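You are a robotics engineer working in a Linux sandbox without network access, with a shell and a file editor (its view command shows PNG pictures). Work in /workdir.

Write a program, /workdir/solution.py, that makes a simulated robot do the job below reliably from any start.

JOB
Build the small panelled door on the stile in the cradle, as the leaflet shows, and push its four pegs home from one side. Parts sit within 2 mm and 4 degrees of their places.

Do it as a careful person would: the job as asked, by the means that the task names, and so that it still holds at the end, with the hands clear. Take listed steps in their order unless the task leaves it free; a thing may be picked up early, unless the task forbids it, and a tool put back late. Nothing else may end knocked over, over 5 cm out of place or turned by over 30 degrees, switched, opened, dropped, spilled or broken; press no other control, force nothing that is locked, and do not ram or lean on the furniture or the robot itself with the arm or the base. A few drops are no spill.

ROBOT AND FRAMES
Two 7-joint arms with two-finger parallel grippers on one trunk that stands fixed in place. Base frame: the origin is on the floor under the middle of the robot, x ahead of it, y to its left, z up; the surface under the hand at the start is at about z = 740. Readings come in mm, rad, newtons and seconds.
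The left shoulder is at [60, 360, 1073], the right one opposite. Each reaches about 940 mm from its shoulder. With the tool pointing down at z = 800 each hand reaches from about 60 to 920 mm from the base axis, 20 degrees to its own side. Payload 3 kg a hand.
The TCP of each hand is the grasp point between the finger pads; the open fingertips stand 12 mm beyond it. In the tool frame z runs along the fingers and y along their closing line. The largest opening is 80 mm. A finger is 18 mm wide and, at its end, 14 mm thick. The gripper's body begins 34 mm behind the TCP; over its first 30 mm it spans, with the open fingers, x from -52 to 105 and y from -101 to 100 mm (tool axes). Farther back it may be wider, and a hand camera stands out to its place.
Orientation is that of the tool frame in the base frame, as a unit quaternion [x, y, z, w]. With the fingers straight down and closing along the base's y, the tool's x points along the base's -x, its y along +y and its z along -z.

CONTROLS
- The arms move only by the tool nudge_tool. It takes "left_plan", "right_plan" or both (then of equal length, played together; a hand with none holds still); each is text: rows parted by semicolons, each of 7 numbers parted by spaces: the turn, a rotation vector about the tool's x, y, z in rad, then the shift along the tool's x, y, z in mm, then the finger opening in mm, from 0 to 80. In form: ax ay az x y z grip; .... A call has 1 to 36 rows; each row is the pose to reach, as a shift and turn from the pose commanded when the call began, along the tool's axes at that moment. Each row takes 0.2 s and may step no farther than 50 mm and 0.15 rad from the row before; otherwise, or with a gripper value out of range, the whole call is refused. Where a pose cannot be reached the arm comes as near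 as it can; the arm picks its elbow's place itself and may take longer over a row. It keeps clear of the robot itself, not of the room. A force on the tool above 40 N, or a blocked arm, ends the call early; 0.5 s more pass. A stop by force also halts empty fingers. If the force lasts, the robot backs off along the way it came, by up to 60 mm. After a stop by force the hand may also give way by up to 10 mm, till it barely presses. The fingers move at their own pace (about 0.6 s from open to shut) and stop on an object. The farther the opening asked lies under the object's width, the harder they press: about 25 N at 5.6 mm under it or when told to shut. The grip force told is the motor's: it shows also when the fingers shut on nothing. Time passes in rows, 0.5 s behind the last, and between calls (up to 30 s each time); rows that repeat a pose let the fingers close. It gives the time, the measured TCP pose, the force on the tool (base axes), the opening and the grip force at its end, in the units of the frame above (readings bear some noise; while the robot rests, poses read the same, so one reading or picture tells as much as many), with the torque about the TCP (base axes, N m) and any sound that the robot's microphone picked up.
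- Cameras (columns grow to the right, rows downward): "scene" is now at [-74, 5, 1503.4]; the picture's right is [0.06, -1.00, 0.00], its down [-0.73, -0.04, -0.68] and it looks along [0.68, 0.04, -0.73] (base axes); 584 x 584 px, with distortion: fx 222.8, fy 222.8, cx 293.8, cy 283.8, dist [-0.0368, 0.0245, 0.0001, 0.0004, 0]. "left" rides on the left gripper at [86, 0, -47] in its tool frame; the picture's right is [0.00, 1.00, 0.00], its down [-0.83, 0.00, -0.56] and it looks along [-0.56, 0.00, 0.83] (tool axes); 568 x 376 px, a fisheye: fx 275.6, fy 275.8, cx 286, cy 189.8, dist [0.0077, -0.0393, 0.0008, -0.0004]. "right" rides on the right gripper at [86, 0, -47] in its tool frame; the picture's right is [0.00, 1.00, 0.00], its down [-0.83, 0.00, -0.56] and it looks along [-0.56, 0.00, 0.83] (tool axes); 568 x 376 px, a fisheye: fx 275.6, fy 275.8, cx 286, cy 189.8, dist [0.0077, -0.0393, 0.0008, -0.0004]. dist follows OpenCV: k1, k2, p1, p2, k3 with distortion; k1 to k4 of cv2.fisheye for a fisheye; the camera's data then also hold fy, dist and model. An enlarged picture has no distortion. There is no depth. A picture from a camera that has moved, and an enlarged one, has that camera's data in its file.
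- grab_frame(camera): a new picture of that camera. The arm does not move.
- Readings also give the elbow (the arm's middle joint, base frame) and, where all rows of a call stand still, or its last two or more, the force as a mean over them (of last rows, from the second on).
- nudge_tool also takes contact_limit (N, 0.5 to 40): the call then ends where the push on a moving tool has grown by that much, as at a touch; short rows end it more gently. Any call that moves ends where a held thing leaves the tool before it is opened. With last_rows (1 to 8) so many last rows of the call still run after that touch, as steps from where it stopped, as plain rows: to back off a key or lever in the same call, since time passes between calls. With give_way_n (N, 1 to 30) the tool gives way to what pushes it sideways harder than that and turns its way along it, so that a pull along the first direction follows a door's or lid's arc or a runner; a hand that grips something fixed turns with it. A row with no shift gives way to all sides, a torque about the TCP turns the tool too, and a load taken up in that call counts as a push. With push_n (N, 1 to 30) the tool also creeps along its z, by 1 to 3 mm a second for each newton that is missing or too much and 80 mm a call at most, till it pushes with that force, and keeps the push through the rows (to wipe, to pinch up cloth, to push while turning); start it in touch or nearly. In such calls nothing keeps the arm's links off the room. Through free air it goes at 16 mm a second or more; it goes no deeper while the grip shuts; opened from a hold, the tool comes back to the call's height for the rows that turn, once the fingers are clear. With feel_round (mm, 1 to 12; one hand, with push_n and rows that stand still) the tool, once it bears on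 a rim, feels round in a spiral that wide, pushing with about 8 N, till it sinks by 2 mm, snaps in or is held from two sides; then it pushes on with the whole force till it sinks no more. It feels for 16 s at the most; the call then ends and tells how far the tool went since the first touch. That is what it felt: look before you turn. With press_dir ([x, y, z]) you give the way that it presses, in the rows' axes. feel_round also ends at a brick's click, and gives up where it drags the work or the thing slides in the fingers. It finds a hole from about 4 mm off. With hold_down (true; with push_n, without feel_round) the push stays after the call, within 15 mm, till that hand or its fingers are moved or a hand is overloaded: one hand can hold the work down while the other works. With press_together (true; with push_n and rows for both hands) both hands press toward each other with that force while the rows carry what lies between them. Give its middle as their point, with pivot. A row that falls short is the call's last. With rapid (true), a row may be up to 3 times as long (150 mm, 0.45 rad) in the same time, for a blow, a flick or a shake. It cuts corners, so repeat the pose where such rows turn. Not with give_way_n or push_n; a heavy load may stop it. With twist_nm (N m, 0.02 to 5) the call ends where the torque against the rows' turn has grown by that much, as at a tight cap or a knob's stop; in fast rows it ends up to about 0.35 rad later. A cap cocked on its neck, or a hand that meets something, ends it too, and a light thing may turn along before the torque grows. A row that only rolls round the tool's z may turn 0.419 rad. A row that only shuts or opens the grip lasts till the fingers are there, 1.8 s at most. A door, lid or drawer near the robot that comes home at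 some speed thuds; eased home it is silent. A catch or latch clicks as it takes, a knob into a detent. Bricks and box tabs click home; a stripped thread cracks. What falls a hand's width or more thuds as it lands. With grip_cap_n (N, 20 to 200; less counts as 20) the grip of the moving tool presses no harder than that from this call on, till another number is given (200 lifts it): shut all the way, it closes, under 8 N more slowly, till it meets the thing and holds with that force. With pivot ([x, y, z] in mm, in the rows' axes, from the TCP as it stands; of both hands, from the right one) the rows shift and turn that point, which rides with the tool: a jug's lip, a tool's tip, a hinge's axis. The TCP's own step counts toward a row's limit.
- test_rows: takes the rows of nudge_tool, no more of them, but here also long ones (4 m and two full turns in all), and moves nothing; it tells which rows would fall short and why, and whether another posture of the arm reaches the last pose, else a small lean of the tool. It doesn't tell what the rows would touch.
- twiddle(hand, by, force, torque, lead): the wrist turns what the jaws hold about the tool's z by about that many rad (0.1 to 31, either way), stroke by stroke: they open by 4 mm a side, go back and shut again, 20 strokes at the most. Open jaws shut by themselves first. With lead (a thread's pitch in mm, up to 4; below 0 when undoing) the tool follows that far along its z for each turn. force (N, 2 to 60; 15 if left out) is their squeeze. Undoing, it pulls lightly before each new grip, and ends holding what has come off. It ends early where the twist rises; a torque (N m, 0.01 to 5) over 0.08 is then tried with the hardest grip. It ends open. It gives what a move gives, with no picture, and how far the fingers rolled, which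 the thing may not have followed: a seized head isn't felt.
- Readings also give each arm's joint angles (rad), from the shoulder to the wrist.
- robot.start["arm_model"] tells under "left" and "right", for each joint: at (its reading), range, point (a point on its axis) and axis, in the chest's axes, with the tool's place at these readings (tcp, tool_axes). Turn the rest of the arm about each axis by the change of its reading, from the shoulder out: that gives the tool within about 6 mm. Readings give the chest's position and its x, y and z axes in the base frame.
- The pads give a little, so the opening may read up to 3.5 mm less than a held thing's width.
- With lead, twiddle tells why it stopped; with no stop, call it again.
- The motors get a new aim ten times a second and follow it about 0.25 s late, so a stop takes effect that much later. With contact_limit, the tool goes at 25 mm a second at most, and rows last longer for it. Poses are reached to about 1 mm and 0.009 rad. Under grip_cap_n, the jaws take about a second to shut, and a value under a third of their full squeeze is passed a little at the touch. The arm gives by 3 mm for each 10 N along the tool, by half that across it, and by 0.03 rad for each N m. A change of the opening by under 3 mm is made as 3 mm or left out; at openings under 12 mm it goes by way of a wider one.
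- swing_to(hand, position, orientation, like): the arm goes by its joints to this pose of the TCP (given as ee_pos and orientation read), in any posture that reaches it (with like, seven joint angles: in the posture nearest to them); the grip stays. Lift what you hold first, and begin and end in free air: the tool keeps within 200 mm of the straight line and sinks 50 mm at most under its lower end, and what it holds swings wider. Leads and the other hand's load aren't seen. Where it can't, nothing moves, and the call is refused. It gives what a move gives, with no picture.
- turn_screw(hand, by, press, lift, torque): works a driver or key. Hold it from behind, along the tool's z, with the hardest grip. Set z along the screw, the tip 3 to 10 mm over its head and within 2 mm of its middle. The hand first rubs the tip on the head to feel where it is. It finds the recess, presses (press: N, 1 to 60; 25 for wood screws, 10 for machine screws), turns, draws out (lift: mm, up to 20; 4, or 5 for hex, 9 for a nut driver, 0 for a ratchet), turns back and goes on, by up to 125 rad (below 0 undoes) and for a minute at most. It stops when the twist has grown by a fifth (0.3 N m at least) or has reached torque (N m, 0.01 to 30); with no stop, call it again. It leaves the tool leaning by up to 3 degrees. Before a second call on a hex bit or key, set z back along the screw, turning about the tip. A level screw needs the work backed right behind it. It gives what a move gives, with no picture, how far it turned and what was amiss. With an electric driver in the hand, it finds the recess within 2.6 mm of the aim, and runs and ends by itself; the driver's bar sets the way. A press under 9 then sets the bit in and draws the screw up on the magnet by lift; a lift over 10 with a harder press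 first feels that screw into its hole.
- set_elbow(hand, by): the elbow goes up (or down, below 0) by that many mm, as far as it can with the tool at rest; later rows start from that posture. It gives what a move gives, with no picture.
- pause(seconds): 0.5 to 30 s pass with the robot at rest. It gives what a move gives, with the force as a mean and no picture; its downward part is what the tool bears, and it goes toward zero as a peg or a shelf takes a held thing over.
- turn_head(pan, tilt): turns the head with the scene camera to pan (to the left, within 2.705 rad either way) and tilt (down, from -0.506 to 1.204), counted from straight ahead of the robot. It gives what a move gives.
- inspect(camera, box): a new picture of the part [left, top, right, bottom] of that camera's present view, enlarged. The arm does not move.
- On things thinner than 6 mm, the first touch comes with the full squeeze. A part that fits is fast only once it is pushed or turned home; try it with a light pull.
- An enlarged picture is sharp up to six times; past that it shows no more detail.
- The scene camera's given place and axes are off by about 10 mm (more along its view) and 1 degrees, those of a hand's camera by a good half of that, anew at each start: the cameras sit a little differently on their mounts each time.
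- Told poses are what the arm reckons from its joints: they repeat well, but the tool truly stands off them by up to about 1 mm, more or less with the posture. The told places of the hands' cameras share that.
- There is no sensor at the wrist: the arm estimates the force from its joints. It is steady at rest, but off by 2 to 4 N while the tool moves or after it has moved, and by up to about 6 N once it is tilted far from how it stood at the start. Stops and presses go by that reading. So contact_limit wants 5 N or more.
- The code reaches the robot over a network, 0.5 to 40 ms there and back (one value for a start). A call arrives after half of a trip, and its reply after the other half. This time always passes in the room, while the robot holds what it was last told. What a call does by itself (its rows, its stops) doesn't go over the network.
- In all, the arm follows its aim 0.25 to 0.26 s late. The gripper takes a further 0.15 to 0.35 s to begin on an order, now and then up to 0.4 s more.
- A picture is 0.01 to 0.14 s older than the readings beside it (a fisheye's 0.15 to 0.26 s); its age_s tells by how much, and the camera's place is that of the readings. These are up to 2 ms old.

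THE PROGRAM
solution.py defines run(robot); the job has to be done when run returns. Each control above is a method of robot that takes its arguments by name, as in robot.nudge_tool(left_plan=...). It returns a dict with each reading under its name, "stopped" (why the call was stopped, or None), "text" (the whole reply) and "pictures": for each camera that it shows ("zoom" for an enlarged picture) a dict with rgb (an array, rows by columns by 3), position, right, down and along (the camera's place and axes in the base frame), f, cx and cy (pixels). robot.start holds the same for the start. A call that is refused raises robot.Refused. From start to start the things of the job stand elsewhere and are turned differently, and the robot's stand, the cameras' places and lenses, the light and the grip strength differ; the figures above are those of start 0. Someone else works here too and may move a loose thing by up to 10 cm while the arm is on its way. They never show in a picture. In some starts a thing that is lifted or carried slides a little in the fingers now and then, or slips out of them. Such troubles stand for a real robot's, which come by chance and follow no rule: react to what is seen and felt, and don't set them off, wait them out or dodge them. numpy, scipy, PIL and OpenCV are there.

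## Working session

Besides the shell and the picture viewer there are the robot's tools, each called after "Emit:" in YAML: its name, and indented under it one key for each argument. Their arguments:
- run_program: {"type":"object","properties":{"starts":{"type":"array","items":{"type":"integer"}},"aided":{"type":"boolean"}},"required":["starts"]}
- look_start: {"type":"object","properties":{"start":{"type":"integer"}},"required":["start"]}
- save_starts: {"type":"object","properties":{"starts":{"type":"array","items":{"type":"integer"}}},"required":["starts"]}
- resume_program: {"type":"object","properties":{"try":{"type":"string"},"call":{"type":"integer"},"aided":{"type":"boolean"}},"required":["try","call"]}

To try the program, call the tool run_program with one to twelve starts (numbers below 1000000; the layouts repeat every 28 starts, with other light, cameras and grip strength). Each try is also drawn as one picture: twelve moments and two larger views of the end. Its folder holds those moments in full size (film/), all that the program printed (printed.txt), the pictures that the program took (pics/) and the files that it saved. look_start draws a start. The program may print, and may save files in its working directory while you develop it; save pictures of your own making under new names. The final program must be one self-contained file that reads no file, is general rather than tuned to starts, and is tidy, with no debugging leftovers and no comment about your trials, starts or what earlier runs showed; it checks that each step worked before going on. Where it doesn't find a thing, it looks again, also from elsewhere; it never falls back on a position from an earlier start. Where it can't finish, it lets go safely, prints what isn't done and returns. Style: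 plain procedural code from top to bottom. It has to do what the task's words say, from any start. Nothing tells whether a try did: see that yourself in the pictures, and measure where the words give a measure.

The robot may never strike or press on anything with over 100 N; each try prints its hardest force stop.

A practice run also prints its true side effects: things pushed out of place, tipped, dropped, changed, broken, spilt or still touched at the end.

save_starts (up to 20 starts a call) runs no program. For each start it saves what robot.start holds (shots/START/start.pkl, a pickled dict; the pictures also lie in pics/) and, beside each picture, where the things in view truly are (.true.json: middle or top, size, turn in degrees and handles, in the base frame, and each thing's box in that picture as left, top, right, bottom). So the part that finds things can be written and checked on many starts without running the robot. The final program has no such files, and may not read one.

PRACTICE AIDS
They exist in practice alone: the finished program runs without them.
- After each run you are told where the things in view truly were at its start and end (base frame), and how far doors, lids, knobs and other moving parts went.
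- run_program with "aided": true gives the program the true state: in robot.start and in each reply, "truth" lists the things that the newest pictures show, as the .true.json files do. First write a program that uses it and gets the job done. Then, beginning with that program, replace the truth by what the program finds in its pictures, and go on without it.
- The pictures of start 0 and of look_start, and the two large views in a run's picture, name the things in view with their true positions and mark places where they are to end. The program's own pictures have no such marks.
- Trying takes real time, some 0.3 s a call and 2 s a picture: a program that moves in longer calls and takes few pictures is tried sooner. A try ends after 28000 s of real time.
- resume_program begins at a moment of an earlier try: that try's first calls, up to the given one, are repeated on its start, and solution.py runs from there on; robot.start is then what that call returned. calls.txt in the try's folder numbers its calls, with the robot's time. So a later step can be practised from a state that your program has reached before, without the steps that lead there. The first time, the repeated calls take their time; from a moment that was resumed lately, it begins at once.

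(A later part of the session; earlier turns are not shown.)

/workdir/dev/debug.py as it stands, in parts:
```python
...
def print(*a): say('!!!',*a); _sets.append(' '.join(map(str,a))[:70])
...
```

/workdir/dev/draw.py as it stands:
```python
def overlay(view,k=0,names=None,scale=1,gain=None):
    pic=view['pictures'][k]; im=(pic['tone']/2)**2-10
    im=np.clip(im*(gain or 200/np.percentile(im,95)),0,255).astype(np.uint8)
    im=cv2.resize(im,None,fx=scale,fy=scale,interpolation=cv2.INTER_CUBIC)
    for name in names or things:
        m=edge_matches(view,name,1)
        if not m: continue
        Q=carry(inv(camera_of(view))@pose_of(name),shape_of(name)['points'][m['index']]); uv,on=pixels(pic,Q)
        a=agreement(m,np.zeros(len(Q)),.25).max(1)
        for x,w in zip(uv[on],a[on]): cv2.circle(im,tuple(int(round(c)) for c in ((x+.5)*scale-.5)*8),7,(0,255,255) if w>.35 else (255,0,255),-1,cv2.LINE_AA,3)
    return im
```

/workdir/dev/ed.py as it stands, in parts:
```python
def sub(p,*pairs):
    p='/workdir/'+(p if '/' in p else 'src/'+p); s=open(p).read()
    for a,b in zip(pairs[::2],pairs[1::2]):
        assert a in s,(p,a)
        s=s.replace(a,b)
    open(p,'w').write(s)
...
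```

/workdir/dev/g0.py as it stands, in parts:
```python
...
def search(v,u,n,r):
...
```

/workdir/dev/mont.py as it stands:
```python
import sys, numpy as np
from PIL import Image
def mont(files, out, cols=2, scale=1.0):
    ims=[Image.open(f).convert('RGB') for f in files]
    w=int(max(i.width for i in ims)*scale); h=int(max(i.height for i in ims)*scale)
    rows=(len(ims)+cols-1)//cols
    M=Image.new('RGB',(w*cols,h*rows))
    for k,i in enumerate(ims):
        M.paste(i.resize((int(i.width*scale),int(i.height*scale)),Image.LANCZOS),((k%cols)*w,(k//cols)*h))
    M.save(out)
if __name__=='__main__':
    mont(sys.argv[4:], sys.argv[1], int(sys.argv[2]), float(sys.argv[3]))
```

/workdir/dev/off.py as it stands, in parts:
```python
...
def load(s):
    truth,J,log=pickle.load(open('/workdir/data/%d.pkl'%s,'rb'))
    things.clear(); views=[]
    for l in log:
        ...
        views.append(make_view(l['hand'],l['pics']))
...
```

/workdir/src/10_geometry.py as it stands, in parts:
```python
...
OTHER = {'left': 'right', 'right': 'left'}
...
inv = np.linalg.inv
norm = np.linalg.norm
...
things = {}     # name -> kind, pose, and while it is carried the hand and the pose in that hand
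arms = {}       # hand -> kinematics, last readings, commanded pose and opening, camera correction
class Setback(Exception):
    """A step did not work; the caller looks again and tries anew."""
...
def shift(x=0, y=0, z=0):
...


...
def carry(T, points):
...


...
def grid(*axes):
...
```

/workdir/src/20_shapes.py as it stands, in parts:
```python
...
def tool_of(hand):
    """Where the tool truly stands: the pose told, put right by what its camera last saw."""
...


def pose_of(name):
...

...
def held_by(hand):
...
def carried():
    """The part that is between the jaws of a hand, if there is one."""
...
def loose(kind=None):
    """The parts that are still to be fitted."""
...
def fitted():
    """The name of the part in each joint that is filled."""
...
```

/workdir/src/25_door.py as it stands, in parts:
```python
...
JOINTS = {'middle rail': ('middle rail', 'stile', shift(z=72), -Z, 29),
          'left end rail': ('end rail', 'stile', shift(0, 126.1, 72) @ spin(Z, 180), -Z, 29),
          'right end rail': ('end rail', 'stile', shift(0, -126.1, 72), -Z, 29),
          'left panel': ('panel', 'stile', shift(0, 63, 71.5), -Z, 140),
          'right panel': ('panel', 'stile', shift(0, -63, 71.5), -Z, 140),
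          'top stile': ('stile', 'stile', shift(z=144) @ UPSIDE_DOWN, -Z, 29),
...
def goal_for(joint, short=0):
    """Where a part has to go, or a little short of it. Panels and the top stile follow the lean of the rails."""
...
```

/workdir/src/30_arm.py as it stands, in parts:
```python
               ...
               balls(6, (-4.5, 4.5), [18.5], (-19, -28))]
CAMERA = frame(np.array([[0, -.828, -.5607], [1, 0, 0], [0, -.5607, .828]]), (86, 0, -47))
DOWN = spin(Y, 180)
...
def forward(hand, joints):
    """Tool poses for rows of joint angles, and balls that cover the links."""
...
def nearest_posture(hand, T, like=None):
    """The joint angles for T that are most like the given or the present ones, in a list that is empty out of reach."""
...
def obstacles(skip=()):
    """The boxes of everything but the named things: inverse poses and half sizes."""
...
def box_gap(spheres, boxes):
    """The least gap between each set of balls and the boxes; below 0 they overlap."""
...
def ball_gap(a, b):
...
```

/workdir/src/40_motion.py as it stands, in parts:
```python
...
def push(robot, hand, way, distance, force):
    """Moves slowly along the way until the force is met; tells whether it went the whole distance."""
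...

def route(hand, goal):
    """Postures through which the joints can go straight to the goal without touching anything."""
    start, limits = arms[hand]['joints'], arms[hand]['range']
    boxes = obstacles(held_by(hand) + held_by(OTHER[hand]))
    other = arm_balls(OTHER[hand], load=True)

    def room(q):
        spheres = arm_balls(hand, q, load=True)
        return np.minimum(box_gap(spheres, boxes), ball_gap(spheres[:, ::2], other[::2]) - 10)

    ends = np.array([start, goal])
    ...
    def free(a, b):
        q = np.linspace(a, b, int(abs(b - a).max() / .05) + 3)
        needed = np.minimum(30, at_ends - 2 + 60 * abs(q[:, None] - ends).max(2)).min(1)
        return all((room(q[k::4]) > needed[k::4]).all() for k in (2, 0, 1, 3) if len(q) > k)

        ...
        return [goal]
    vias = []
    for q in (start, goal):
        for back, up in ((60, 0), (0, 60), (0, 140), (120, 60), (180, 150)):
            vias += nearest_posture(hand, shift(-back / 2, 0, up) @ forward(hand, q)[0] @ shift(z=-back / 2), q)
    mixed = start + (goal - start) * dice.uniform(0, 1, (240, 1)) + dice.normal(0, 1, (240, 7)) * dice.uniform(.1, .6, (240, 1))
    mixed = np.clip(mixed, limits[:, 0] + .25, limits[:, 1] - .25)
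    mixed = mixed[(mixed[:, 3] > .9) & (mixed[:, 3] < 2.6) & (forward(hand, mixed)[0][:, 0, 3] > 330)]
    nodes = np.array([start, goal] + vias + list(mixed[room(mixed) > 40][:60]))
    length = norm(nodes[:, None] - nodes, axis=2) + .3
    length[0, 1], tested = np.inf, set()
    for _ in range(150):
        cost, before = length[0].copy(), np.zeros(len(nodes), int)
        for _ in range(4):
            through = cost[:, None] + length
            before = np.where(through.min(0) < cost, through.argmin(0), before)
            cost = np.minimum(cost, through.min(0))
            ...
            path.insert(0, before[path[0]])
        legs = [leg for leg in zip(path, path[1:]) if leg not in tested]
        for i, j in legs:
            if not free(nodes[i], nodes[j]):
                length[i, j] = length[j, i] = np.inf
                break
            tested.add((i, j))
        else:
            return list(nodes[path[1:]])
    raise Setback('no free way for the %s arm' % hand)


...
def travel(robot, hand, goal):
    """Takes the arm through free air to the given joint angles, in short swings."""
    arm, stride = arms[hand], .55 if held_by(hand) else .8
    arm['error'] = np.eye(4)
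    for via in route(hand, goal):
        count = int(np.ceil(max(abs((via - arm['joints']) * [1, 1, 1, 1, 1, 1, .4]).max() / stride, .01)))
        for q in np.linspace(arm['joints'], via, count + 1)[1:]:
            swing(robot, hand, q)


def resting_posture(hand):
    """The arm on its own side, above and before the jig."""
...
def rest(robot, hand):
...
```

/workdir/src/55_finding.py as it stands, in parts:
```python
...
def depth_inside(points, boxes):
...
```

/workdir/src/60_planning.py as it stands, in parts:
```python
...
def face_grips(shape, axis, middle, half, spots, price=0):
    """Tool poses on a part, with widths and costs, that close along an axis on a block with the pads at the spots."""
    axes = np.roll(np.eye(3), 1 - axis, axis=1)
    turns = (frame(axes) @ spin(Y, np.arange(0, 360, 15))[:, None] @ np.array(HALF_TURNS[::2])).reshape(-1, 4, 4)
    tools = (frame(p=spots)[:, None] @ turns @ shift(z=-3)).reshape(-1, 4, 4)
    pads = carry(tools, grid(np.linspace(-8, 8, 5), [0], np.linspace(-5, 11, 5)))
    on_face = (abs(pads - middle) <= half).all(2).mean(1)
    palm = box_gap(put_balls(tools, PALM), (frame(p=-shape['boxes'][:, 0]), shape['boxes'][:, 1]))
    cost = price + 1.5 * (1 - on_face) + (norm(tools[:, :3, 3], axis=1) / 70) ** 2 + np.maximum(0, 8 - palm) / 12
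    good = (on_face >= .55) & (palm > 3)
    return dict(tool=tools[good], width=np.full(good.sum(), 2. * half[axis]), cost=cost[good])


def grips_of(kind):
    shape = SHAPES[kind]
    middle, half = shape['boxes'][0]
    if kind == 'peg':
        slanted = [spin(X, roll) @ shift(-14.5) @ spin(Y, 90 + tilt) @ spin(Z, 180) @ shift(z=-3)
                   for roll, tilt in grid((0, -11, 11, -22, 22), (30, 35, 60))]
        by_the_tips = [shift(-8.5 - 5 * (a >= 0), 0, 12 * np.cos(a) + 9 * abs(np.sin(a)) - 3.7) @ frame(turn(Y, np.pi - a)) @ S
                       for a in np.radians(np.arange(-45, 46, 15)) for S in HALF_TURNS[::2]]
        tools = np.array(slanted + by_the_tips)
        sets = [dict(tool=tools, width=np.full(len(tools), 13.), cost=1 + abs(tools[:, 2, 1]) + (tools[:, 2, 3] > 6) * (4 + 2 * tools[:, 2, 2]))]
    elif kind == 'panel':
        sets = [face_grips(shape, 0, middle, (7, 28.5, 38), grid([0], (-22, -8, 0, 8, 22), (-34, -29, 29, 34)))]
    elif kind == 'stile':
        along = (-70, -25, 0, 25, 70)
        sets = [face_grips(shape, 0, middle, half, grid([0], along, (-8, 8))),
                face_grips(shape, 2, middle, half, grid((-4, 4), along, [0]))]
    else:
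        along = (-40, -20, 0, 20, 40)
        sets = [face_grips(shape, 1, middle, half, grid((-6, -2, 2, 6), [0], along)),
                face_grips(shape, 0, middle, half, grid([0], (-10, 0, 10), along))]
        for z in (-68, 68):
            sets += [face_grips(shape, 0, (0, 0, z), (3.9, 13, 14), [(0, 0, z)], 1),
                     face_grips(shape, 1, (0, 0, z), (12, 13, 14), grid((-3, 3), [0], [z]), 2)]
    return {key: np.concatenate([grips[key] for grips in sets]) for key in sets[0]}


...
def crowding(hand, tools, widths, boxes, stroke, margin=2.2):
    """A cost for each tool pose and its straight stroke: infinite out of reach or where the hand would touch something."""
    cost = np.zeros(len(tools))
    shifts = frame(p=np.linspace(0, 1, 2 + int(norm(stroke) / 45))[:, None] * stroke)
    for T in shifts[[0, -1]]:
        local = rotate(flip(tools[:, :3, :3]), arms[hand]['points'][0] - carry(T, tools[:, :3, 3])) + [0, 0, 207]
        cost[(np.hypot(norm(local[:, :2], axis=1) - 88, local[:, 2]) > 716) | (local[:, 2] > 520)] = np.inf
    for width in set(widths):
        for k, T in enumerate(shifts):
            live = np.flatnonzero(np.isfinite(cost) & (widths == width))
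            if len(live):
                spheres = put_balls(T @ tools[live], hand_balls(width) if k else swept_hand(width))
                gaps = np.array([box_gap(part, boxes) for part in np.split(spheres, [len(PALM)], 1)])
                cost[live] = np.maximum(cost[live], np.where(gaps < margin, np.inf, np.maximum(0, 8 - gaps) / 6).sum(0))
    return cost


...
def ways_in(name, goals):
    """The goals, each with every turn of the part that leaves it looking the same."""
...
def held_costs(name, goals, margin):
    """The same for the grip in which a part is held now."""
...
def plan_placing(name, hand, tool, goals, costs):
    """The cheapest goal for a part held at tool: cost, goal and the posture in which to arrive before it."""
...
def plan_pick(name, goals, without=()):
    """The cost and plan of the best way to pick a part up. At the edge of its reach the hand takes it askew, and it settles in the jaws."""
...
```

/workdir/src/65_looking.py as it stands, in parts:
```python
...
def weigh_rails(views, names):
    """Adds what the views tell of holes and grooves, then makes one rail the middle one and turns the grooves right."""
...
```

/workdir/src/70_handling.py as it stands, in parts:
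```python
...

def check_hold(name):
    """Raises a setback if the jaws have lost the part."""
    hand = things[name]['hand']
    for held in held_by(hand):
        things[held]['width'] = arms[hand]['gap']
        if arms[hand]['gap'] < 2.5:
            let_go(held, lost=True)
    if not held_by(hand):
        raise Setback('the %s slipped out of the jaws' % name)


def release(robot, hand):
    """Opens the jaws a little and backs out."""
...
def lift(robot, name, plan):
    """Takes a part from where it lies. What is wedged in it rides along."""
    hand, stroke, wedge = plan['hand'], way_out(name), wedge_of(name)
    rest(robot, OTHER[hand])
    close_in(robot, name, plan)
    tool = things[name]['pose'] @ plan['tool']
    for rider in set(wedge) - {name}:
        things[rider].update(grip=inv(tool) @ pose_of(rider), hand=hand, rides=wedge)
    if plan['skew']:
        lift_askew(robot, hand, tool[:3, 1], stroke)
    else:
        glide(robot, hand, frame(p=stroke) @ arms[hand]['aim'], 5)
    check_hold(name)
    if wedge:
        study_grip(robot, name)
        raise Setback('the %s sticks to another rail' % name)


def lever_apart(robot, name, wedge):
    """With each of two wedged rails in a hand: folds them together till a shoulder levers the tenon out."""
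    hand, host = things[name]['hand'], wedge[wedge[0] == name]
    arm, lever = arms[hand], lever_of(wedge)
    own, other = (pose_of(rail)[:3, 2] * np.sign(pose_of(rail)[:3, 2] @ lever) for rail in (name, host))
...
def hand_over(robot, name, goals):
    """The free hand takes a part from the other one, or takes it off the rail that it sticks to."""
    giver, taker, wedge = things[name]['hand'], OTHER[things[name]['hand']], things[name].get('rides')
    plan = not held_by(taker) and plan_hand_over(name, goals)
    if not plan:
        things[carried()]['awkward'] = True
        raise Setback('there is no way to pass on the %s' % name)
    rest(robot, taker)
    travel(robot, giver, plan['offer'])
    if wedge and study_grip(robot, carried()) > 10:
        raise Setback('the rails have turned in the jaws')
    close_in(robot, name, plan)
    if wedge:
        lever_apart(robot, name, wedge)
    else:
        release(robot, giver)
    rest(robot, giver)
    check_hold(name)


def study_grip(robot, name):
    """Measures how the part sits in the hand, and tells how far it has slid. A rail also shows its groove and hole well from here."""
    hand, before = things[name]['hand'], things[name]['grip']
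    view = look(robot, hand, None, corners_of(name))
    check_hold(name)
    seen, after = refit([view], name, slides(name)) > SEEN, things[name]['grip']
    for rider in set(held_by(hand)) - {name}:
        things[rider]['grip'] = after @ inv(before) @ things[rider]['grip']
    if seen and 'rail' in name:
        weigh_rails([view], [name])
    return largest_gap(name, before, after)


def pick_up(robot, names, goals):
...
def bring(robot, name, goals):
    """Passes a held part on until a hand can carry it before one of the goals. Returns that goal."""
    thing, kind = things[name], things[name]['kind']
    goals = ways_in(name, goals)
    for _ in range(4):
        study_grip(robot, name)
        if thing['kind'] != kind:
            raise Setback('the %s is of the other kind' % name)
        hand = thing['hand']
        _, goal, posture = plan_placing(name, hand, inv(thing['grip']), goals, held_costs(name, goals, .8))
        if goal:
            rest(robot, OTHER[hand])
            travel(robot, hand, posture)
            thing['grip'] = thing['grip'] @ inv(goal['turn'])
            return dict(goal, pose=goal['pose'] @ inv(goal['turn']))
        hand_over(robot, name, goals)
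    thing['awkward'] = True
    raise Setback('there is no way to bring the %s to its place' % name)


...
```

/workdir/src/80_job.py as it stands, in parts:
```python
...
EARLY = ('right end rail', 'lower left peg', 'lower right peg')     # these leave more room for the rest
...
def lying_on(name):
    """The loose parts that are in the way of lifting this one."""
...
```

```bash
cd /workdir; cat > /tmp/t.py <<'E'
import re,glob,numpy as np
for f in sorted(glob.glob('/workdir/runs/0[1-9][0-9]*/log.txt')):
    out=[]
    if not f.split('/')[-2][:3] in ('017','019','020','036','038','041','045','051'): continue
    for l in open(f):
        m=re.search(r'refit v\d+ (.*) score (\S+) .*moved \[(.*?)\] at \[(.*?)\].* gap (\S+)',l)
        if m:
            v=np.array(m[3].split(),float)
            if np.linalg.norm(v[:3])>3 or np.linalg.norm(v[4:] if 'peg' in m[1] else v[3:])>(9 if 'peg' in m[1] else 4): out.append('%s %.0fmm/%.0f°'%(m[1],np.linalg.norm(v[:3]),np.linalg.norm(v[3:])))
        if 'slipped out' in l: out.append('DROP '+l.split('the ')[1].split(' slip')[0])
    if out: print(f.split('/')[-2],'; '.join(out)[:260])
E
python3 /tmp/t.py; sed -n 60,117p src/30_arm.py
```

```text
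017_start3 far panel 4mm/1°; top stile 4mm/2°; top stile 3mm/1°
017_start6 DROP rail 1; rail 2 4mm/7°
019_start10 far panel 3mm/0°; far panel 3mm/2°; far panel 4mm/2°; peg 2 4mm/3°; peg 2 5mm/5°
019_start11 far panel 3mm/1°; top stile 9mm/4°; top stile 8mm/2°
019_start12 DROP rail 3; near panel 6mm/3°; far panel 3mm/1°
019_start13 far panel 3mm/1°
019_start4 far panel 4mm/2°; far panel 6mm/0°; top stile 4mm/0°; top stile 4mm/0°
020_start13 far panel 4mm/0°
020_start28 rail 2 3mm/2°; far panel 3mm/1°; peg 1 4mm/2°; peg 4 5mm/9°
020_start29 far panel 3mm/1°
020_start30 far panel 3mm/1°; top stile 10mm/0°; top stile 10mm/0°
020_start31 far panel 4mm/1°; far panel 4mm/2°
036_start37 rail 2 7mm/2°; rail 1 23mm/15°; rail 1 15mm/8°; rail 1 6mm/0°; rail 1 6mm/1°; rail 3 4mm/1°; near panel 6mm/3°
038_start22 far panel 3mm/1°; far panel 5mm/3°
041_start19 far panel 5mm/1°; peg 1 3mm/4°
041_start20 far panel 4mm/1°
045_start21 DROP far panel; far panel 6mm/2°; far panel 4mm/3°; DROP top stile
045_start23 rail 2 4mm/1°; rail 2 3mm/3°; far panel 4mm/1°; peg 3 4mm/4°
045_start24 far panel 4mm/0°; top stile 8mm/2°; top stile 7mm/0°
045_start26 DROP rail 1; far panel 3mm/1°; peg 3 2mm/11°
045_start27 rail 3 20mm/10°; rail 3 38mm/11°; rail 3 3mm/6°; rail 3 11mm/3°; DROP rail 2; rail 2 12mm/15°
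051_start55 rail 2 5mm/4°; rail 3 7mm/1°; near panel 6mm/3°; far panel 5mm/5°; top stile 22mm/0°; DROP top stile
051_start56 rail 2 3mm/1°; peg 2 4mm/2°
051_start58 rail 3 5mm/2°; near panel 11mm/0°; far panel 4mm/1°
051_start59 DROP rail 1
051_start60 far panel 5mm/1°
051_start65 far panel 7mm/1°
051_start70 far panel 4mm/0°; top stile 8mm/1°; top stile 8mm/1°
    root = elbow + (wrist - elbow) * .3
    root = wrist + axes[4] * ((root - wrist) * axes[4]).sum(-1, keepdims=True)
    links = [((shoulder + points[2]) / 2, 75), (elbow, 85), (root, 65), ((root + wrist) / 2, 55), (wrist, 66),
             (wrist + 75 * plate, 52), ((root + wrist) / 2 + 60 * plate, 48)]
    return T @ arm['tool'], np.stack([np.concatenate([c, 0 * c[..., :1] + r], -1) for c, r in links], -2)


def angle_about(axis, a, b):
    return np.arctan2(np.cross(a, b) @ axis, (a * b).sum(-1) - (a @ axis) * (b @ axis))


def meet(axis_a, a, axis_b, b, branch):
    """The turns about two square axes that bring the vectors a and b together."""
    u, v = a @ axis_a, b @ axis_b
    w = branch * np.sqrt((b * b).sum(-1) - u * u - v * v)
    c = u[:, None] * axis_a + v[:, None] * axis_b + w[:, None] * np.cross(axis_a, axis_b)
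    return angle_about(axis_a, a, c), angle_about(axis_b, b, c)


@np.errstate(invalid='ignore')
def postures(hand, T):
    """The joint angles that reach T, solved in closed form for each setting of the last joint."""
    arm = arms[hand]
    axes, points, limits = arm['axes'], arm['points'], arm['range']
    t7 = np.linspace(*limits[6], 140) - arm['at'][6]
    G, R7 = T @ inv(arm['tool']), turn(axes[6], -t7)
    reach = points[0] - carry(G, R7 @ (points[4] - points[6]) + points[6])
    u, v = points[4] - points[3], points[0] - points[3]
    bend = angle_about(axes[3], u, v)
    t4 = bend - np.sign(bend) * np.arccos((u @ u + v @ v - (reach ** 2).sum(1)) / (2 * norm(u) * norm(v)))
    near = np.isfinite(t4)
    t7, t4, reach, R6 = t7[near], t4[near], reach[near], G[:3, :3] @ R7[near]
    R4, found = turn(axes[3], t4), []
    for branch in (-1, 1) if near.any() else ():
        t5, t6 = meet(axes[4], flip(R4) @ v - u, axes[5], rotate(flip(R6), reach), branch)
        R3 = R6 @ flip(R4 @ turn(axes[4], -t5) @ turn(axes[5], t6))
        for over in (-1, 1):
            t1, t2 = meet(axes[0], R3 @ axes[2], axes[1], axes[2] + 0 * reach, over)
            t3 = angle_about(axes[2], axes[1], flip(turn(axes[0], -t1) @ turn(axes[1], t2)) @ R3 @ axes[1])
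            found.append(np.c_[-t1, t2, t3, t4, -t5, t6, t7] + arm['at'])
    middle = limits.mean(1)
    q = (np.concatenate(found + [np.zeros((0, 7))]) - middle + np.pi) % (2 * np.pi) - np.pi + middle
    return q[((q > limits[:, 0] + .12) & (q < limits[:, 1] - .12)).all(1) & (q[:, 3] > .66) & (abs(q[:, 0]) < 1.9)]


def nearest_posture(hand, T, like=None):
    """The joint angles for T that are most like the given or the present ones, in a list that is empty out of reach."""
    options = postures(hand, T)
    return list(options[np.argsort(norm(options - (arms[hand]['joints'] if like is None else like), axis=1))[:1]])


def strain(hand, q):
    """Grows near the joints' limits, with a stretched arm and with the elbow swung aside."""
    limits = arms[hand]['range']
    tight = np.maximum(0, .45 - np.minimum(q - limits[:, 0], limits[:, 1] - q))
    return 12 * (tight ** 2).sum(-1) + 8 * np.maximum(0, 1 - q[..., 3]) ** 2 + .12 * (q[..., 0] ** 2 + q[..., 2] ** 2)
```

```bash
cd /workdir; grep -n "near panel" runs/051_start58/log.txt runs/051_start61/log.txt | cut -d: -f3- | cut -c1-190; grep "top stile" runs/051_start70/log.txt | cut -c1-190; grep -B3 -A1 "near panel" runs/051_start55/log.txt | grep "near panel" | cut -c1-190; grep "gap right" runs/051_start55/log.txt | tail -3; python3 dev/mont.py /tmp/m.jpg 2 0.6 runs/051_start55/v043* $(ls runs/051_start70/v*top_stile* | sed -n 2p) $(ls runs/051_start58/v*near_panel* | sed -n 2p) $(ls runs/051_start55/v*near_panel* | sed -n 2p)
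```

```text
[ 666 268] take near panel panel right w 14.0 skew 0 tcp in part [ 0.   -8.78 36.9 ] z [-0.    0.26 -0.97] from None
[ 673 274]  refit v17 near panel score 0.80 n [352] moved [-0.1 -0.6  0.7 -0.  -0.  -0. ] at [ 820.  -311.5  812.5] views [0.69] [0.9]
[ 692 282]  refit v18 near panel score 0.80 n [224] moved [ -0.3   0.9 -11.2   0.2  -0.   -0. ] at [ 819.7 -310.6  861.4] views [0.68] [0.6] gap 12.8
[ 695 284] insert near panel right panel right short 0 z [ 0.01  0.25 -0.97]
[ 714 295]  refit v19 near panel score 0.59 n [216, 494] moved [ 0.3  0.6  1.1 -0.1  0.1 -0.5] at [ 790.9  -83.1 1043.6] views [0.73 0.68] [0.2 0.5] gap 12.8
[ 732 304]  refit v20 near panel score 0.62 n [220, 492] moved [ 0.  -0.4 -0.3 -0.1 -0.1  0.1] at [ 790.2  -84.  1012.8] views [0.75 0.69] [0.3 0.4] gap 12.8
[ 789 318]  refit v21 near panel score 0.56 n [134, 363] moved [ 0.1 -0.3 -0.3 -0.2 -0.3  0.1] at [790.6 -84.1 868.5] views [0.79 0.65] [0.4 0.3]
[ 789 318] SEATED near panel right panel [0.63 0.37 0.16] jig [790.29 -20.72 740.23   0.  ]
[ 608 248] take near panel panel right w 14.0 skew 0 tcp in part [ 0.  -1.5 36.6] z [-0.    0.5  -0.87] from None
[ 618 254]  refit v17 near panel score 0.71 n [266] moved [ 0.  -1.4  0.5 -0.1 -0.1 -0.1] at [ 820.  -212.4  811.9] views [0.61] [0.3]
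[ 635 262]  refit v18 near panel score 0.83 n [147] moved [-0.5  1.3 -0.8  1.3  0.2 -0.1] at [ 820.  -211.6  871.2] views [0.59] [0.1] gap 13.4
[ 640 264] insert near panel right panel right short 0 z [ 0.01  0.48 -0.88]
[ 654 275]  refit v19 near panel score 0.67 n [147, 482] moved [ 0.4  1.3  0.6 -1.  -0.  -0.4] at [ 790.5   17.6 1043.1] views [0.75 0.67] [0.3 0.4] gap 13.4
[ 654 275] !!! the near panel has slid in the jaws
[ 661 279]  refit v20 near panel score 0.78 n [149] moved [-0.6 -0.5 -0.6  0.6  0.   0.5] at [ 790.    17.2 1042.6] views [0.7] [0.5] gap 13.4
[ 666 282] insert near panel right panel right short 8 z [ 0.01  0.49 -0.87]
[ 681 293]  refit v21 near panel score 0.67 n [147, 484] moved [ 0.4  0.9  0.5 -0.6 -0.2 -0.4] at [ 791.    16.5 1043. ] views [0.74 0.68] [0.3 0.5] gap 13.4
[ 696 302]  refit v22 near panel score 0.69 n [147, 554] moved [-0.1 -0.2 -0.3  0.   0.1  0. ] at [ 790.4   16.7 1012.1] views [0.73 0.68] [0.7 0.6] gap 13.4
[ 747 316]  refit v23 near panel score 0.75 n [0, 350] moved [-0.9  0.5  0.7 -0.2 -0.9 -0.3] at [789.6  16.5 869. ] views [0.74 0.69] [0.2 1. ]
[ 747 316] SEATED near panel right panel [1.63 0.98 0.82] jig [790.29  78.93 739.72   0.  ]
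[1074 489] take top stile stile right w 22.0 skew 0 tcp in part [  0.    25.78 -10.9 ] z [ 0.   -0.26 -0.97] from None
[1080 495]  refit v42 top stile score 0.86 n [184] moved [ 0.4 -0.1 -0.3  0.   0.5  0. ] at [671.7  -9.9 772.2] views [0.57] [0.7]
[1095 503]  refit v43 top stile score 0.79 n [103] moved [ 0.2  7.4  1.6 -0.  -0.9 -0.1] at [671.5  -2.5 830.5] views [0.47] [0.3] gap 22.1
[1103 507] insert top stile top stile right short 0 z [ 0.01  0.25 -0.97]
[1121 521]  refit v44 top stile score 0.72 n [114, 302] moved [-0.2  8.2 -1.5 -0.2 -1.4  0.2] at [ 790.1  -12.2 1005.5] views [0.58 0.5 ] [0.6 0.3] gap 22.1
[1138 532]  refit v45 top stile score 0.69 n [207, 333] moved [-0.   0.   0.1 -0.   0.2  0.1] at [790.4 -18.9 974.5] views [0.62 0.52] [0.4 0.3] gap 22.1
[1155 543]  refit v46 top stile score 0.69 n [161, 333] moved [-0.2 -0.2  0.1  0.1  0.  -0.2] at [790.2 -19.9 973.9] views [0.62 0.52] [0.5 0.2] gap 22.1
[1184 557]  refit v47 top stile score 0.83 n [176, 328] moved [-0.3  0.4  0.1  0.1 -0.2  0.2] at [790.5 -19.5 940.2] views [0.69 0.57] [0.3 0.3]
[1184 557] SEATED top stile top stile [0.13 0.42 0.29] jig [790.3  -19.78 739.98  -0.06]
[1526 783]  refit v68 top stile score 0.88 n [338] moved [-0.3  0.3 -0.3  0.  -0.7  0.1] at [790.8 -19.8 940.4] views [0.57] [0.4]
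[1526 783] SEATED top stile top stile [0.44 0.51 0.66] jig [790.36 -19.79 739.94  -0.05]
[ 876 348] take near panel panel right w 14.0 skew 0 tcp in part [ 0.   -8.78 36.9 ] z [-0.    0.26 -0.97] from None
[ 881 354]  refit v30 near panel score 0.81 n [412] moved [ 0.1 -0.3  0.6  0.  -0.   0. ] at [ 819.6 -311.9  812.3] views [0.68] [1.1]
[ 897 362]  refit v31 near panel score 0.85 n [215] moved [ 0.3  0.8 -0.5  0.3 -0.2 -0.2] at [ 819.6 -311.4  871.3] views [0.68] [0.8] gap 13.4
[ 902 364] insert near panel right panel right short 0 z [-0.    0.25 -0.97]
[ 918 375]  refit v32 near panel score 0.59 n [212, 492] moved [-0.1 -1.6 -5.3 -3.4  0.6 -0.2] at [ 789.8  -86.1 1037.6] views [0.78 0.63] [0.5 0.5] gap 13.2
[ 931 384]  refit v33 near panel score 0.65 n [212, 497] moved [-0.4  0.2  0.1  0.   0.   0. ] at [ 790.2  -84.7 1012.8] views [0.77 0.65] [0.3 0.4] gap 13.2
[ 995 399]  refit v34 near panel score 0.60 n [109, 332] moved [ 0.4  0.3 -0.6 -0.2 -0.6 -0. ] at [790.5 -83.7 868.2] views [0.79 0.64] [0.5 0.6]
[ 995 399] SEATED near panel right panel [0.27 0.33 0.49] jig [790.31 -20.72 740.21  -0.09]
[1011 411]  gap right 16.1
[1176 494]  gap right 22.0
[1196 504]  gap right 0.0
```

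View /tmp/m.jpg

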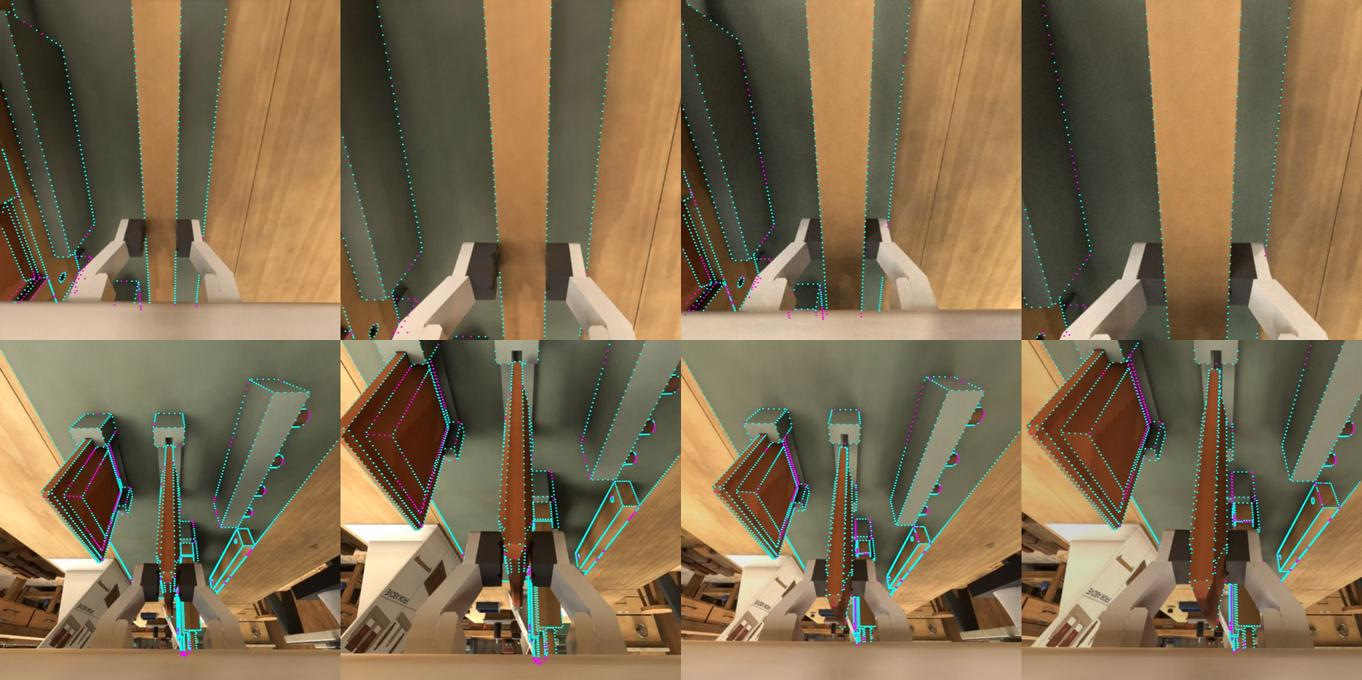

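```bash
cd /workdir; cat > /tmp/e.py <<'E'
exec(open('/workdir/dev/ed.py').read())
sub('60_planning.py','''grid([0], along, (-8, 8))''','''grid([0], along, (-8, 0, 8))''',
'''np.where(gaps < margin, np.inf, np.maximum(0, 8 - gaps) / 6).sum(0))''','''np.where(gaps < margin, np.inf, np.maximum(0, 1.33 - gaps / [[6], [3.6]])).sum(0))''')
sub('40_motion.py','''def route(hand, goal):
    """Postures through which the joints can go straight to the goal without touching anything."""
''','''def route(hand, goal, loads=()):
    """Postures through which the joints can go straight to the goal without touching anything, or None.

    The named loads are kept on the near side of the door, within the reach of the hands."""
''',
'''        return np.minimum(box_gap(spheres, boxes), ball_gap(spheres[:, ::2], other[::2]) - 10)
''','''        beyond = [(inv(pose_of('jig')) @ forward(hand, q)[0] @ things[name]['grip'])[:, 0, 3] for name in loads]
        gap = np.minimum(box_gap(spheres, boxes), ball_gap(spheres[:, ::2], other[::2]) - 10)
        return np.column_stack([gap] + [np.minimum(-x, x + 400) / 2 for x in beyond])
''',
'''abs(q[:, None] - ends).max(2)).min(1)''','''abs(q[:, None] - ends).max(2, keepdims=True)).min(1)''',
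'''mixed[room(mixed) > 40]''','''mixed[room(mixed).min(1) > 40]''',
'''            return list(nodes[path[1:]])
    raise Setback('no free way for the %s arm' % hand)
''','''            return list(nodes[path[1:]])
''',
'''    for via in route(hand, goal):
''','''    vias = route(hand, goal, [name for name in held_by(hand) if 'rail' in name]) or route(hand, goal)
    if not vias:
        raise Setback('no free way for the %s arm' % hand)
    for via in vias:
''')
sub('70_handling.py','''    check_hold(name)
    if wedge:
        study_grip(robot, name)
        raise Setback('the %s sticks''','''    study_grip(robot, name)
    between_pads = depth_inside(carry(tool_of(hand), PADS)[:, None], obstacles(set(things) - {name})) > 0
    if between_pads.mean() < .3 and things[name]['kind'] != 'peg':
        push(robot, hand, -Z, norm(stroke), 8)
        release(robot, hand)
        raise Setback('the %s slid down to the fingertips' % name)
    if wedge:
        raise Setback('the %s sticks''',
'''    rest(robot, giver)
    check_hold(name)
''','''    rest(robot, giver)
    study_grip(robot, name)
''',
'''    hand, before = things[name]['hand'], things[name]['grip']
''','''    hand, before, kind = (things[name][key] for key in ('hand', 'grip', 'kind'))
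''',
'''        weigh_rails([view], [name])
    return largest''','''        weigh_rails([view], [name])
    if things[name]['kind'] != kind:
        raise Setback('the %s is of the other kind' % name)
    return largest''',
'''    thing, kind = things[name], things[name]['kind']
    goals = ways_in(name, goals)
    for _ in range(4):
        study_grip(robot, name)
        if thing['kind'] != kind:
            raise Setback('the %s is of the other kind' % name)
''','''    thing, goals = things[name], ways_in(name, goals)
    for _ in range(4):
''')
sub('60_planning.py','''    pads = carry(tools, grid(np.linspace(-8, 8, 5), [0], np.linspace(-5, 11, 5)))
    on_face = (abs(pads - middle) <= half).all(2).mean(1)''','''    on_face = (abs(carry(tools, PADS) - middle) <= half).all(2).mean(1)''')
sub('30_arm.py','''CAMERA = ''','''PADS = grid(np.linspace(-8, 8, 5), [0], np.linspace(-5, 11, 5))
CAMERA = ''')
E
python3 /tmp/e.py; cat > dev/t23.py <<'E'
exec(open('/workdir/dev/off.py').read())
import re
for run in sorted(glob.glob('/workdir/runs/051*'))[1:8]:
  for f in sorted(glob.glob(run+'/state_*.pkl'),key=lambda f:int(f.split('_')[-1][:-4]))[1:]:
    things.clear(); t,a=pickle.load(open(f,'rb')); things.update(t); arms.update(a)
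    kinds = [kind for kind, *_ in JOINTS.values() if loose(kind)]
    if not kinds or kinds[0] in('peg','panel') or carried() or any(x.get('lost') for x in things.values()): continue
    kind=kinds[0]
    goals = [goal_for(joint, 0) for joint in JOINTS if JOINTS[joint][0] == kind and joint not in fitted()]
    goals = [goal for goal in goals if goal['joint'] in EARLY] or goals
    ps={n:plan_pick(n,ways_in(n,goals)) for n in loose(kind) if not lying_on(n)}
    if not ps: continue
    n=min(ps,key=lambda n:ps[n][0]); plan=ps[n][1]
    if not plan: continue
    h=plan['hand']; T=shift(z=60)@pose_of(n)@plan['tool']; q=nearest_posture(h,T,plan['posture'])[0]
    arms[h].update(joints=q,pose=T,error=np.eye(4),gap=plan['width']); o=OTHER[h]; arms[o].update(joints=resting_posture(o),pose=forward(o,resting_posture(o))[0])
    things[n].update(hand=h,grip=inv(plan['tool']),width=plan['width'])
    share=(depth_inside(carry(tool_of(h), PADS)[:, None], obstacles(set(things) - {n})) > 0).mean()
    G=ways_in(n,goals); _,goal,post=plan_placing(n,h,plan['tool'],G,held_costs(n,G,.8))
    out=[]
    for loads in ((),[n]) if goal else ():
        t0=time.time(); v=route(h,post,loads)
        if not v: out.append('none'); continue
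        Q=np.concatenate([np.linspace(a,b,int(abs(b-a).max()/.03)+2) for a,b in zip([q]+v,v)]); P=(forward(h,Q)[0]@things[n]['grip'])[:,:3,3]
        out.append('vias %d len %3d far %3d x %3.0f..%3.0f zmax %4.0f %.1fs'%(len(v),len(Q),(P[:,0]>780).sum(),P[:,0].min(),P[:,0].max(),P[:,2].max(),time.time()-t0))
    print(run[-7:],n,plan['tool'][:3,3].round(),share,' | '.join(out))
E
python3 dev/t23.py
```

```text
start56 rail 3 [ -5.   0. -20.] 1.0 vias 2 len  83 far  54 x 718..816 zmax  932 0.1s | vias 2 len  83 far   4 x 570..790 zmax  932 0.1s
start56 rail 2 [ 9.  0. -2.] 0.8 vias 2 len  91 far   4 x 525..790 zmax 1072 0.1s | vias 2 len  91 far   2 x 525..790 zmax 1078 0.1s
start56 rail 1 [ 5.  0. 40.] 1.0 vias 2 len  90 far  71 x 743..806 zmax  932 0.1s | vias 3 len 107 far   2 x 668..790 zmax  992 0.3s
start56 top stile [  0.  26. -11.] 1.0 vias 3 len  86 far   3 x 563..790 zmax 1057 0.1s | vias 3 len  97 far   2 x 638..790 zmax 1122 0.3s
start57 rail 2 [-5.  0. -0.] 1.0 vias 2 len  85 far  12 x 714..790 zmax  952 0.1s | vias 2 len  94 far   4 x 665..790 zmax  970 0.1s
start57 rail 3 [-5.  0. -0.] 1.0 vias 2 len  84 far  74 x 767..818 zmax 1190 0.1s | vias 4 len 108 far   9 x 670..806 zmax 1000 0.2s
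start57 rail 1 [5. 0. 0.] 1.0 vias 2 len  89 far  89 x 789..837 zmax  983 0.1s | vias 3 len 100 far   8 x 575..801 zmax 1022 0.2s
start57 top stile [  0.  26. -11.] 1.0 vias 3 len  41 far   5 x 642..790 zmax 1070 0.1s | vias 3 len  45 far   3 x 584..790 zmax 1033 0.1s
start58 rail 3 [-5.  0. -0.] 1.0 vias 2 len  80 far  80 x 790..861 zmax  953 0.1s | vias 4 len  98 far   7 x 681..799 zmax 1024 0.2s
start58 rail 1 [5. 0. 0.] 1.0 vias 2 len  82 far  77 x 771..857 zmax 1290 0.2s | vias 3 len 101 far   7 x 610..823 zmax 1082 0.2s
start58 rail 2 [-9.  0. -0.] 0.8 vias 2 len 103 far  43 x 734..807 zmax  933 0.1s | vias 3 len 112 far   2 x 521..790 zmax  934 0.2s
start58 rail 2 [ 5.  0. 40.] 1.0 vias 2 len  88 far  34 x 641..792 zmax  932 0.1s | vias 3 len  97 far   2 x 641..790 zmax  934 0.2s
start58 top stile [  0.  26. -11.] 1.0 vias 2 len 100 far   4 x 582..790 zmax 1069 0.2s | vias 3 len  87 far   4 x 652..790 zmax 1099 0.1s
start59 rail 2 [-5.  0. -0.] 1.0 vias 2 len  93 far  93 x 790..884 zmax  932 0.1s | vias 3 len 137 far  17 x 597..846 zmax 1334 0.1s
start59 rail 1 [-9.  0. 40.] 0.8 vias 2 len  81 far  81 x 790..889 zmax 1133 0.1s | vias 3 len 124 far  15 x 620..832 zmax  992 0.2s
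start59 rail 3 [  0.   3. -40.] 1.0 
start60 rail 1 [-5.  0. 39.] 0.96 vias 2 len 113 far 113 x 790..881 zmax 1061 0.1s | vias 3 len 136 far   9 x 672..804 zmax  976 0.2s
start60 rail 2 [-9.  0. 19.] 0.76 vias 2 len 130 far  88 x 652..857 zmax 1669 0.4s | vias 3 len 159 far  13 x 613..829 zmax 1058 0.2s
start60 rail 3 [  0.  13. -40.] 1.0 
start60 top stile [  0.  26. -11.] 1.0 vias 2 len 100 far   4 x 582..790 zmax 1069 0.2s | vias 3 len  87 far   4 x 614..790 zmax 1345 0.2s
start61 rail 2 [  1.   0. -20.] 1.0 vias 2 len 100 far  75 x 704..870 zmax 1207 0.1s | vias 3 len 128 far   2 x 655..790 zmax 1010 0.4s
start61 rail 3 [5. 0. 0.] 1.0 vias 2 len  98 far  98 x 790..854 zmax 1118 0.1s | vias 3 len 111 far   5 x 472..790 zmax  940 0.2s
start61 rail 3 [ 5.  0. 19.] 0.96 vias 2 len 134 far  80 x 745..828 zmax 1045 0.1s | vias 3 len 150 far   4 x 584..790 zmax 1102 0.5s
start61 top stile [  0.  25. -11.] 1.0 vias 3 len  43 far   7 x 589..790 zmax 1104 0.1s | vias 3 len  42 far   3 x 628..790 zmax 1025 0.1s
start62 rail 1 [ -5.   0. -20.] 1.0 vias 2 len  79 far  36 x 717..799 zmax  944 0.1s | vias 2 len  91 far   2 x 670..790 zmax  993 0.1s
start62 rail 3 [  1.   0. -40.] 1.0 
start62 rail 2 [9. 0. 2.] 0.8 vias 2 len  79 far  79 x 790..935 zmax 1127 0.1s | vias 5 len 133 far  24 x 591..873 zmax 1024 0.2s
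start62 top stile [  0.  25. -11.] 1.0 vias 3 len  98 far  17 x 642..790 zmax 1170 0.2s | vias 3 len  99 far   3 x 595..790 zmax 1160 0.2s
```

```bash
cd /workdir && ls && wc -l src/*.py && cat build.sh && diff -r keep/src_051 src | head -300
```

```text
build.sh
data
dev
keep
pics
runs
shots
solution.py
src
start0
    86 src/10_geometry.py
   178 src/20_shapes.py
    48 src/25_door.py
   175 src/30_arm.py
   135 src/40_motion.py
   205 src/50_seeing.py
   236 src/55_finding.py
   289 src/60_planning.py
   175 src/65_looking.py
   258 src/70_handling.py
   131 src/75_joining.py
   131 src/80_job.py
  2047 total
#!/bin/bash
cd /workdir
if [ "$1" = final ]; then cat src/*.py > solution.py; else cat src/*.py dev/draw.py dev/debug.py $@ > solution.py; fi
python3 -c "import ast;ast.parse(open('solution.py').read())"
diff -r keep/src_051/30_arm.py src/30_arm.py
13a14
> PADS = grid(np.linspace(-8, 8, 5), [0], np.linspace(-5, 11, 5))
diff -r keep/src_051/40_motion.py src/40_motion.py
40,41c40,43
< def route(hand, goal):
<     """Postures through which the joints can go straight to the goal without touching anything."""
---
> def route(hand, goal, loads=()):
>     """Postures through which the joints can go straight to the goal without touching anything, or None.
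> 
>     The named loads are kept on the near side of the door, within the reach of the hands."""
48c50,52
<         return np.minimum(box_gap(spheres, boxes), ball_gap(spheres[:, ::2], other[::2]) - 10)
---
>         beyond = [(inv(pose_of('jig')) @ forward(hand, q)[0] @ things[name]['grip'])[:, 0, 3] for name in loads]
>         gap = np.minimum(box_gap(spheres, boxes), ball_gap(spheres[:, ::2], other[::2]) - 10)
>         return np.column_stack([gap] + [np.minimum(-x, x + 400) / 2 for x in beyond])
55c59
<         needed = np.minimum(30, at_ends - 2 + 60 * abs(q[:, None] - ends).max(2)).min(1)
---
>         needed = np.minimum(30, at_ends - 2 + 60 * abs(q[:, None] - ends).max(2, keepdims=True)).min(1)
67c71
<     nodes = np.array([start, goal] + vias + list(mixed[room(mixed) > 40][:60]))
---
>     nodes = np.array([start, goal] + vias + list(mixed[room(mixed).min(1) > 40][:60]))
89d92
<     raise Setback('no free way for the %s arm' % hand)
113c116,119
<     for via in route(hand, goal):
---
>     vias = route(hand, goal, [name for name in held_by(hand) if 'rail' in name]) or route(hand, goal)
>     if not vias:
>         raise Setback('no free way for the %s arm' % hand)
>     for via in vias:
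diff -r keep/src_051/60_planning.py src/60_planning.py
13,14c13
<     pads = carry(tools, grid(np.linspace(-8, 8, 5), [0], np.linspace(-5, 11, 5)))
<     on_face = (abs(pads - middle) <= half).all(2).mean(1)
---
>     on_face = (abs(carry(tools, PADS) - middle) <= half).all(2).mean(1)
35c34
<         sets = [face_grips(shape, 0, middle, half, grid([0], along, (-8, 8))),
---
>         sets = [face_grips(shape, 0, middle, half, grid([0], along, (-8, 0, 8))),
70c69
<                 cost[live] = np.maximum(cost[live], np.where(gaps < margin, np.inf, np.maximum(0, 8 - gaps) / 6).sum(0))
---
>                 cost[live] = np.maximum(cost[live], np.where(gaps < margin, np.inf, np.maximum(0, 1.33 - gaps / [[6], [3.6]])).sum(0))
diff -r keep/src_051/70_handling.py src/70_handling.py
84c84,89
<     check_hold(name)
---
>     study_grip(robot, name)
>     between_pads = depth_inside(carry(tool_of(hand), PADS)[:, None], obstacles(set(things) - {name})) > 0
>     if between_pads.mean() < .3 and things[name]['kind'] != 'peg':
>         push(robot, hand, -Z, norm(stroke), 8)
>         release(robot, hand)
>         raise Setback('the %s slid down to the fingertips' % name)
86d90
<         study_grip(robot, name)
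136c140
<     check_hold(name)
---
>     study_grip(robot, name)
141c145
<     hand, before = things[name]['hand'], things[name]['grip']
---
>     hand, before, kind = (things[name][key] for key in ('hand', 'grip', 'kind'))
148a153,154
>     if things[name]['kind'] != kind:
>         raise Setback('the %s is of the other kind' % name)
163,164c169
<     thing, kind = things[name], things[name]['kind']
<     goals = ways_in(name, goals)
---
>     thing, goals = things[name], ways_in(name, goals)
166,168d170
<         study_grip(robot, name)
<         if thing['kind'] != kind:
<             raise Setback('the %s is of the other kind' % name)
```

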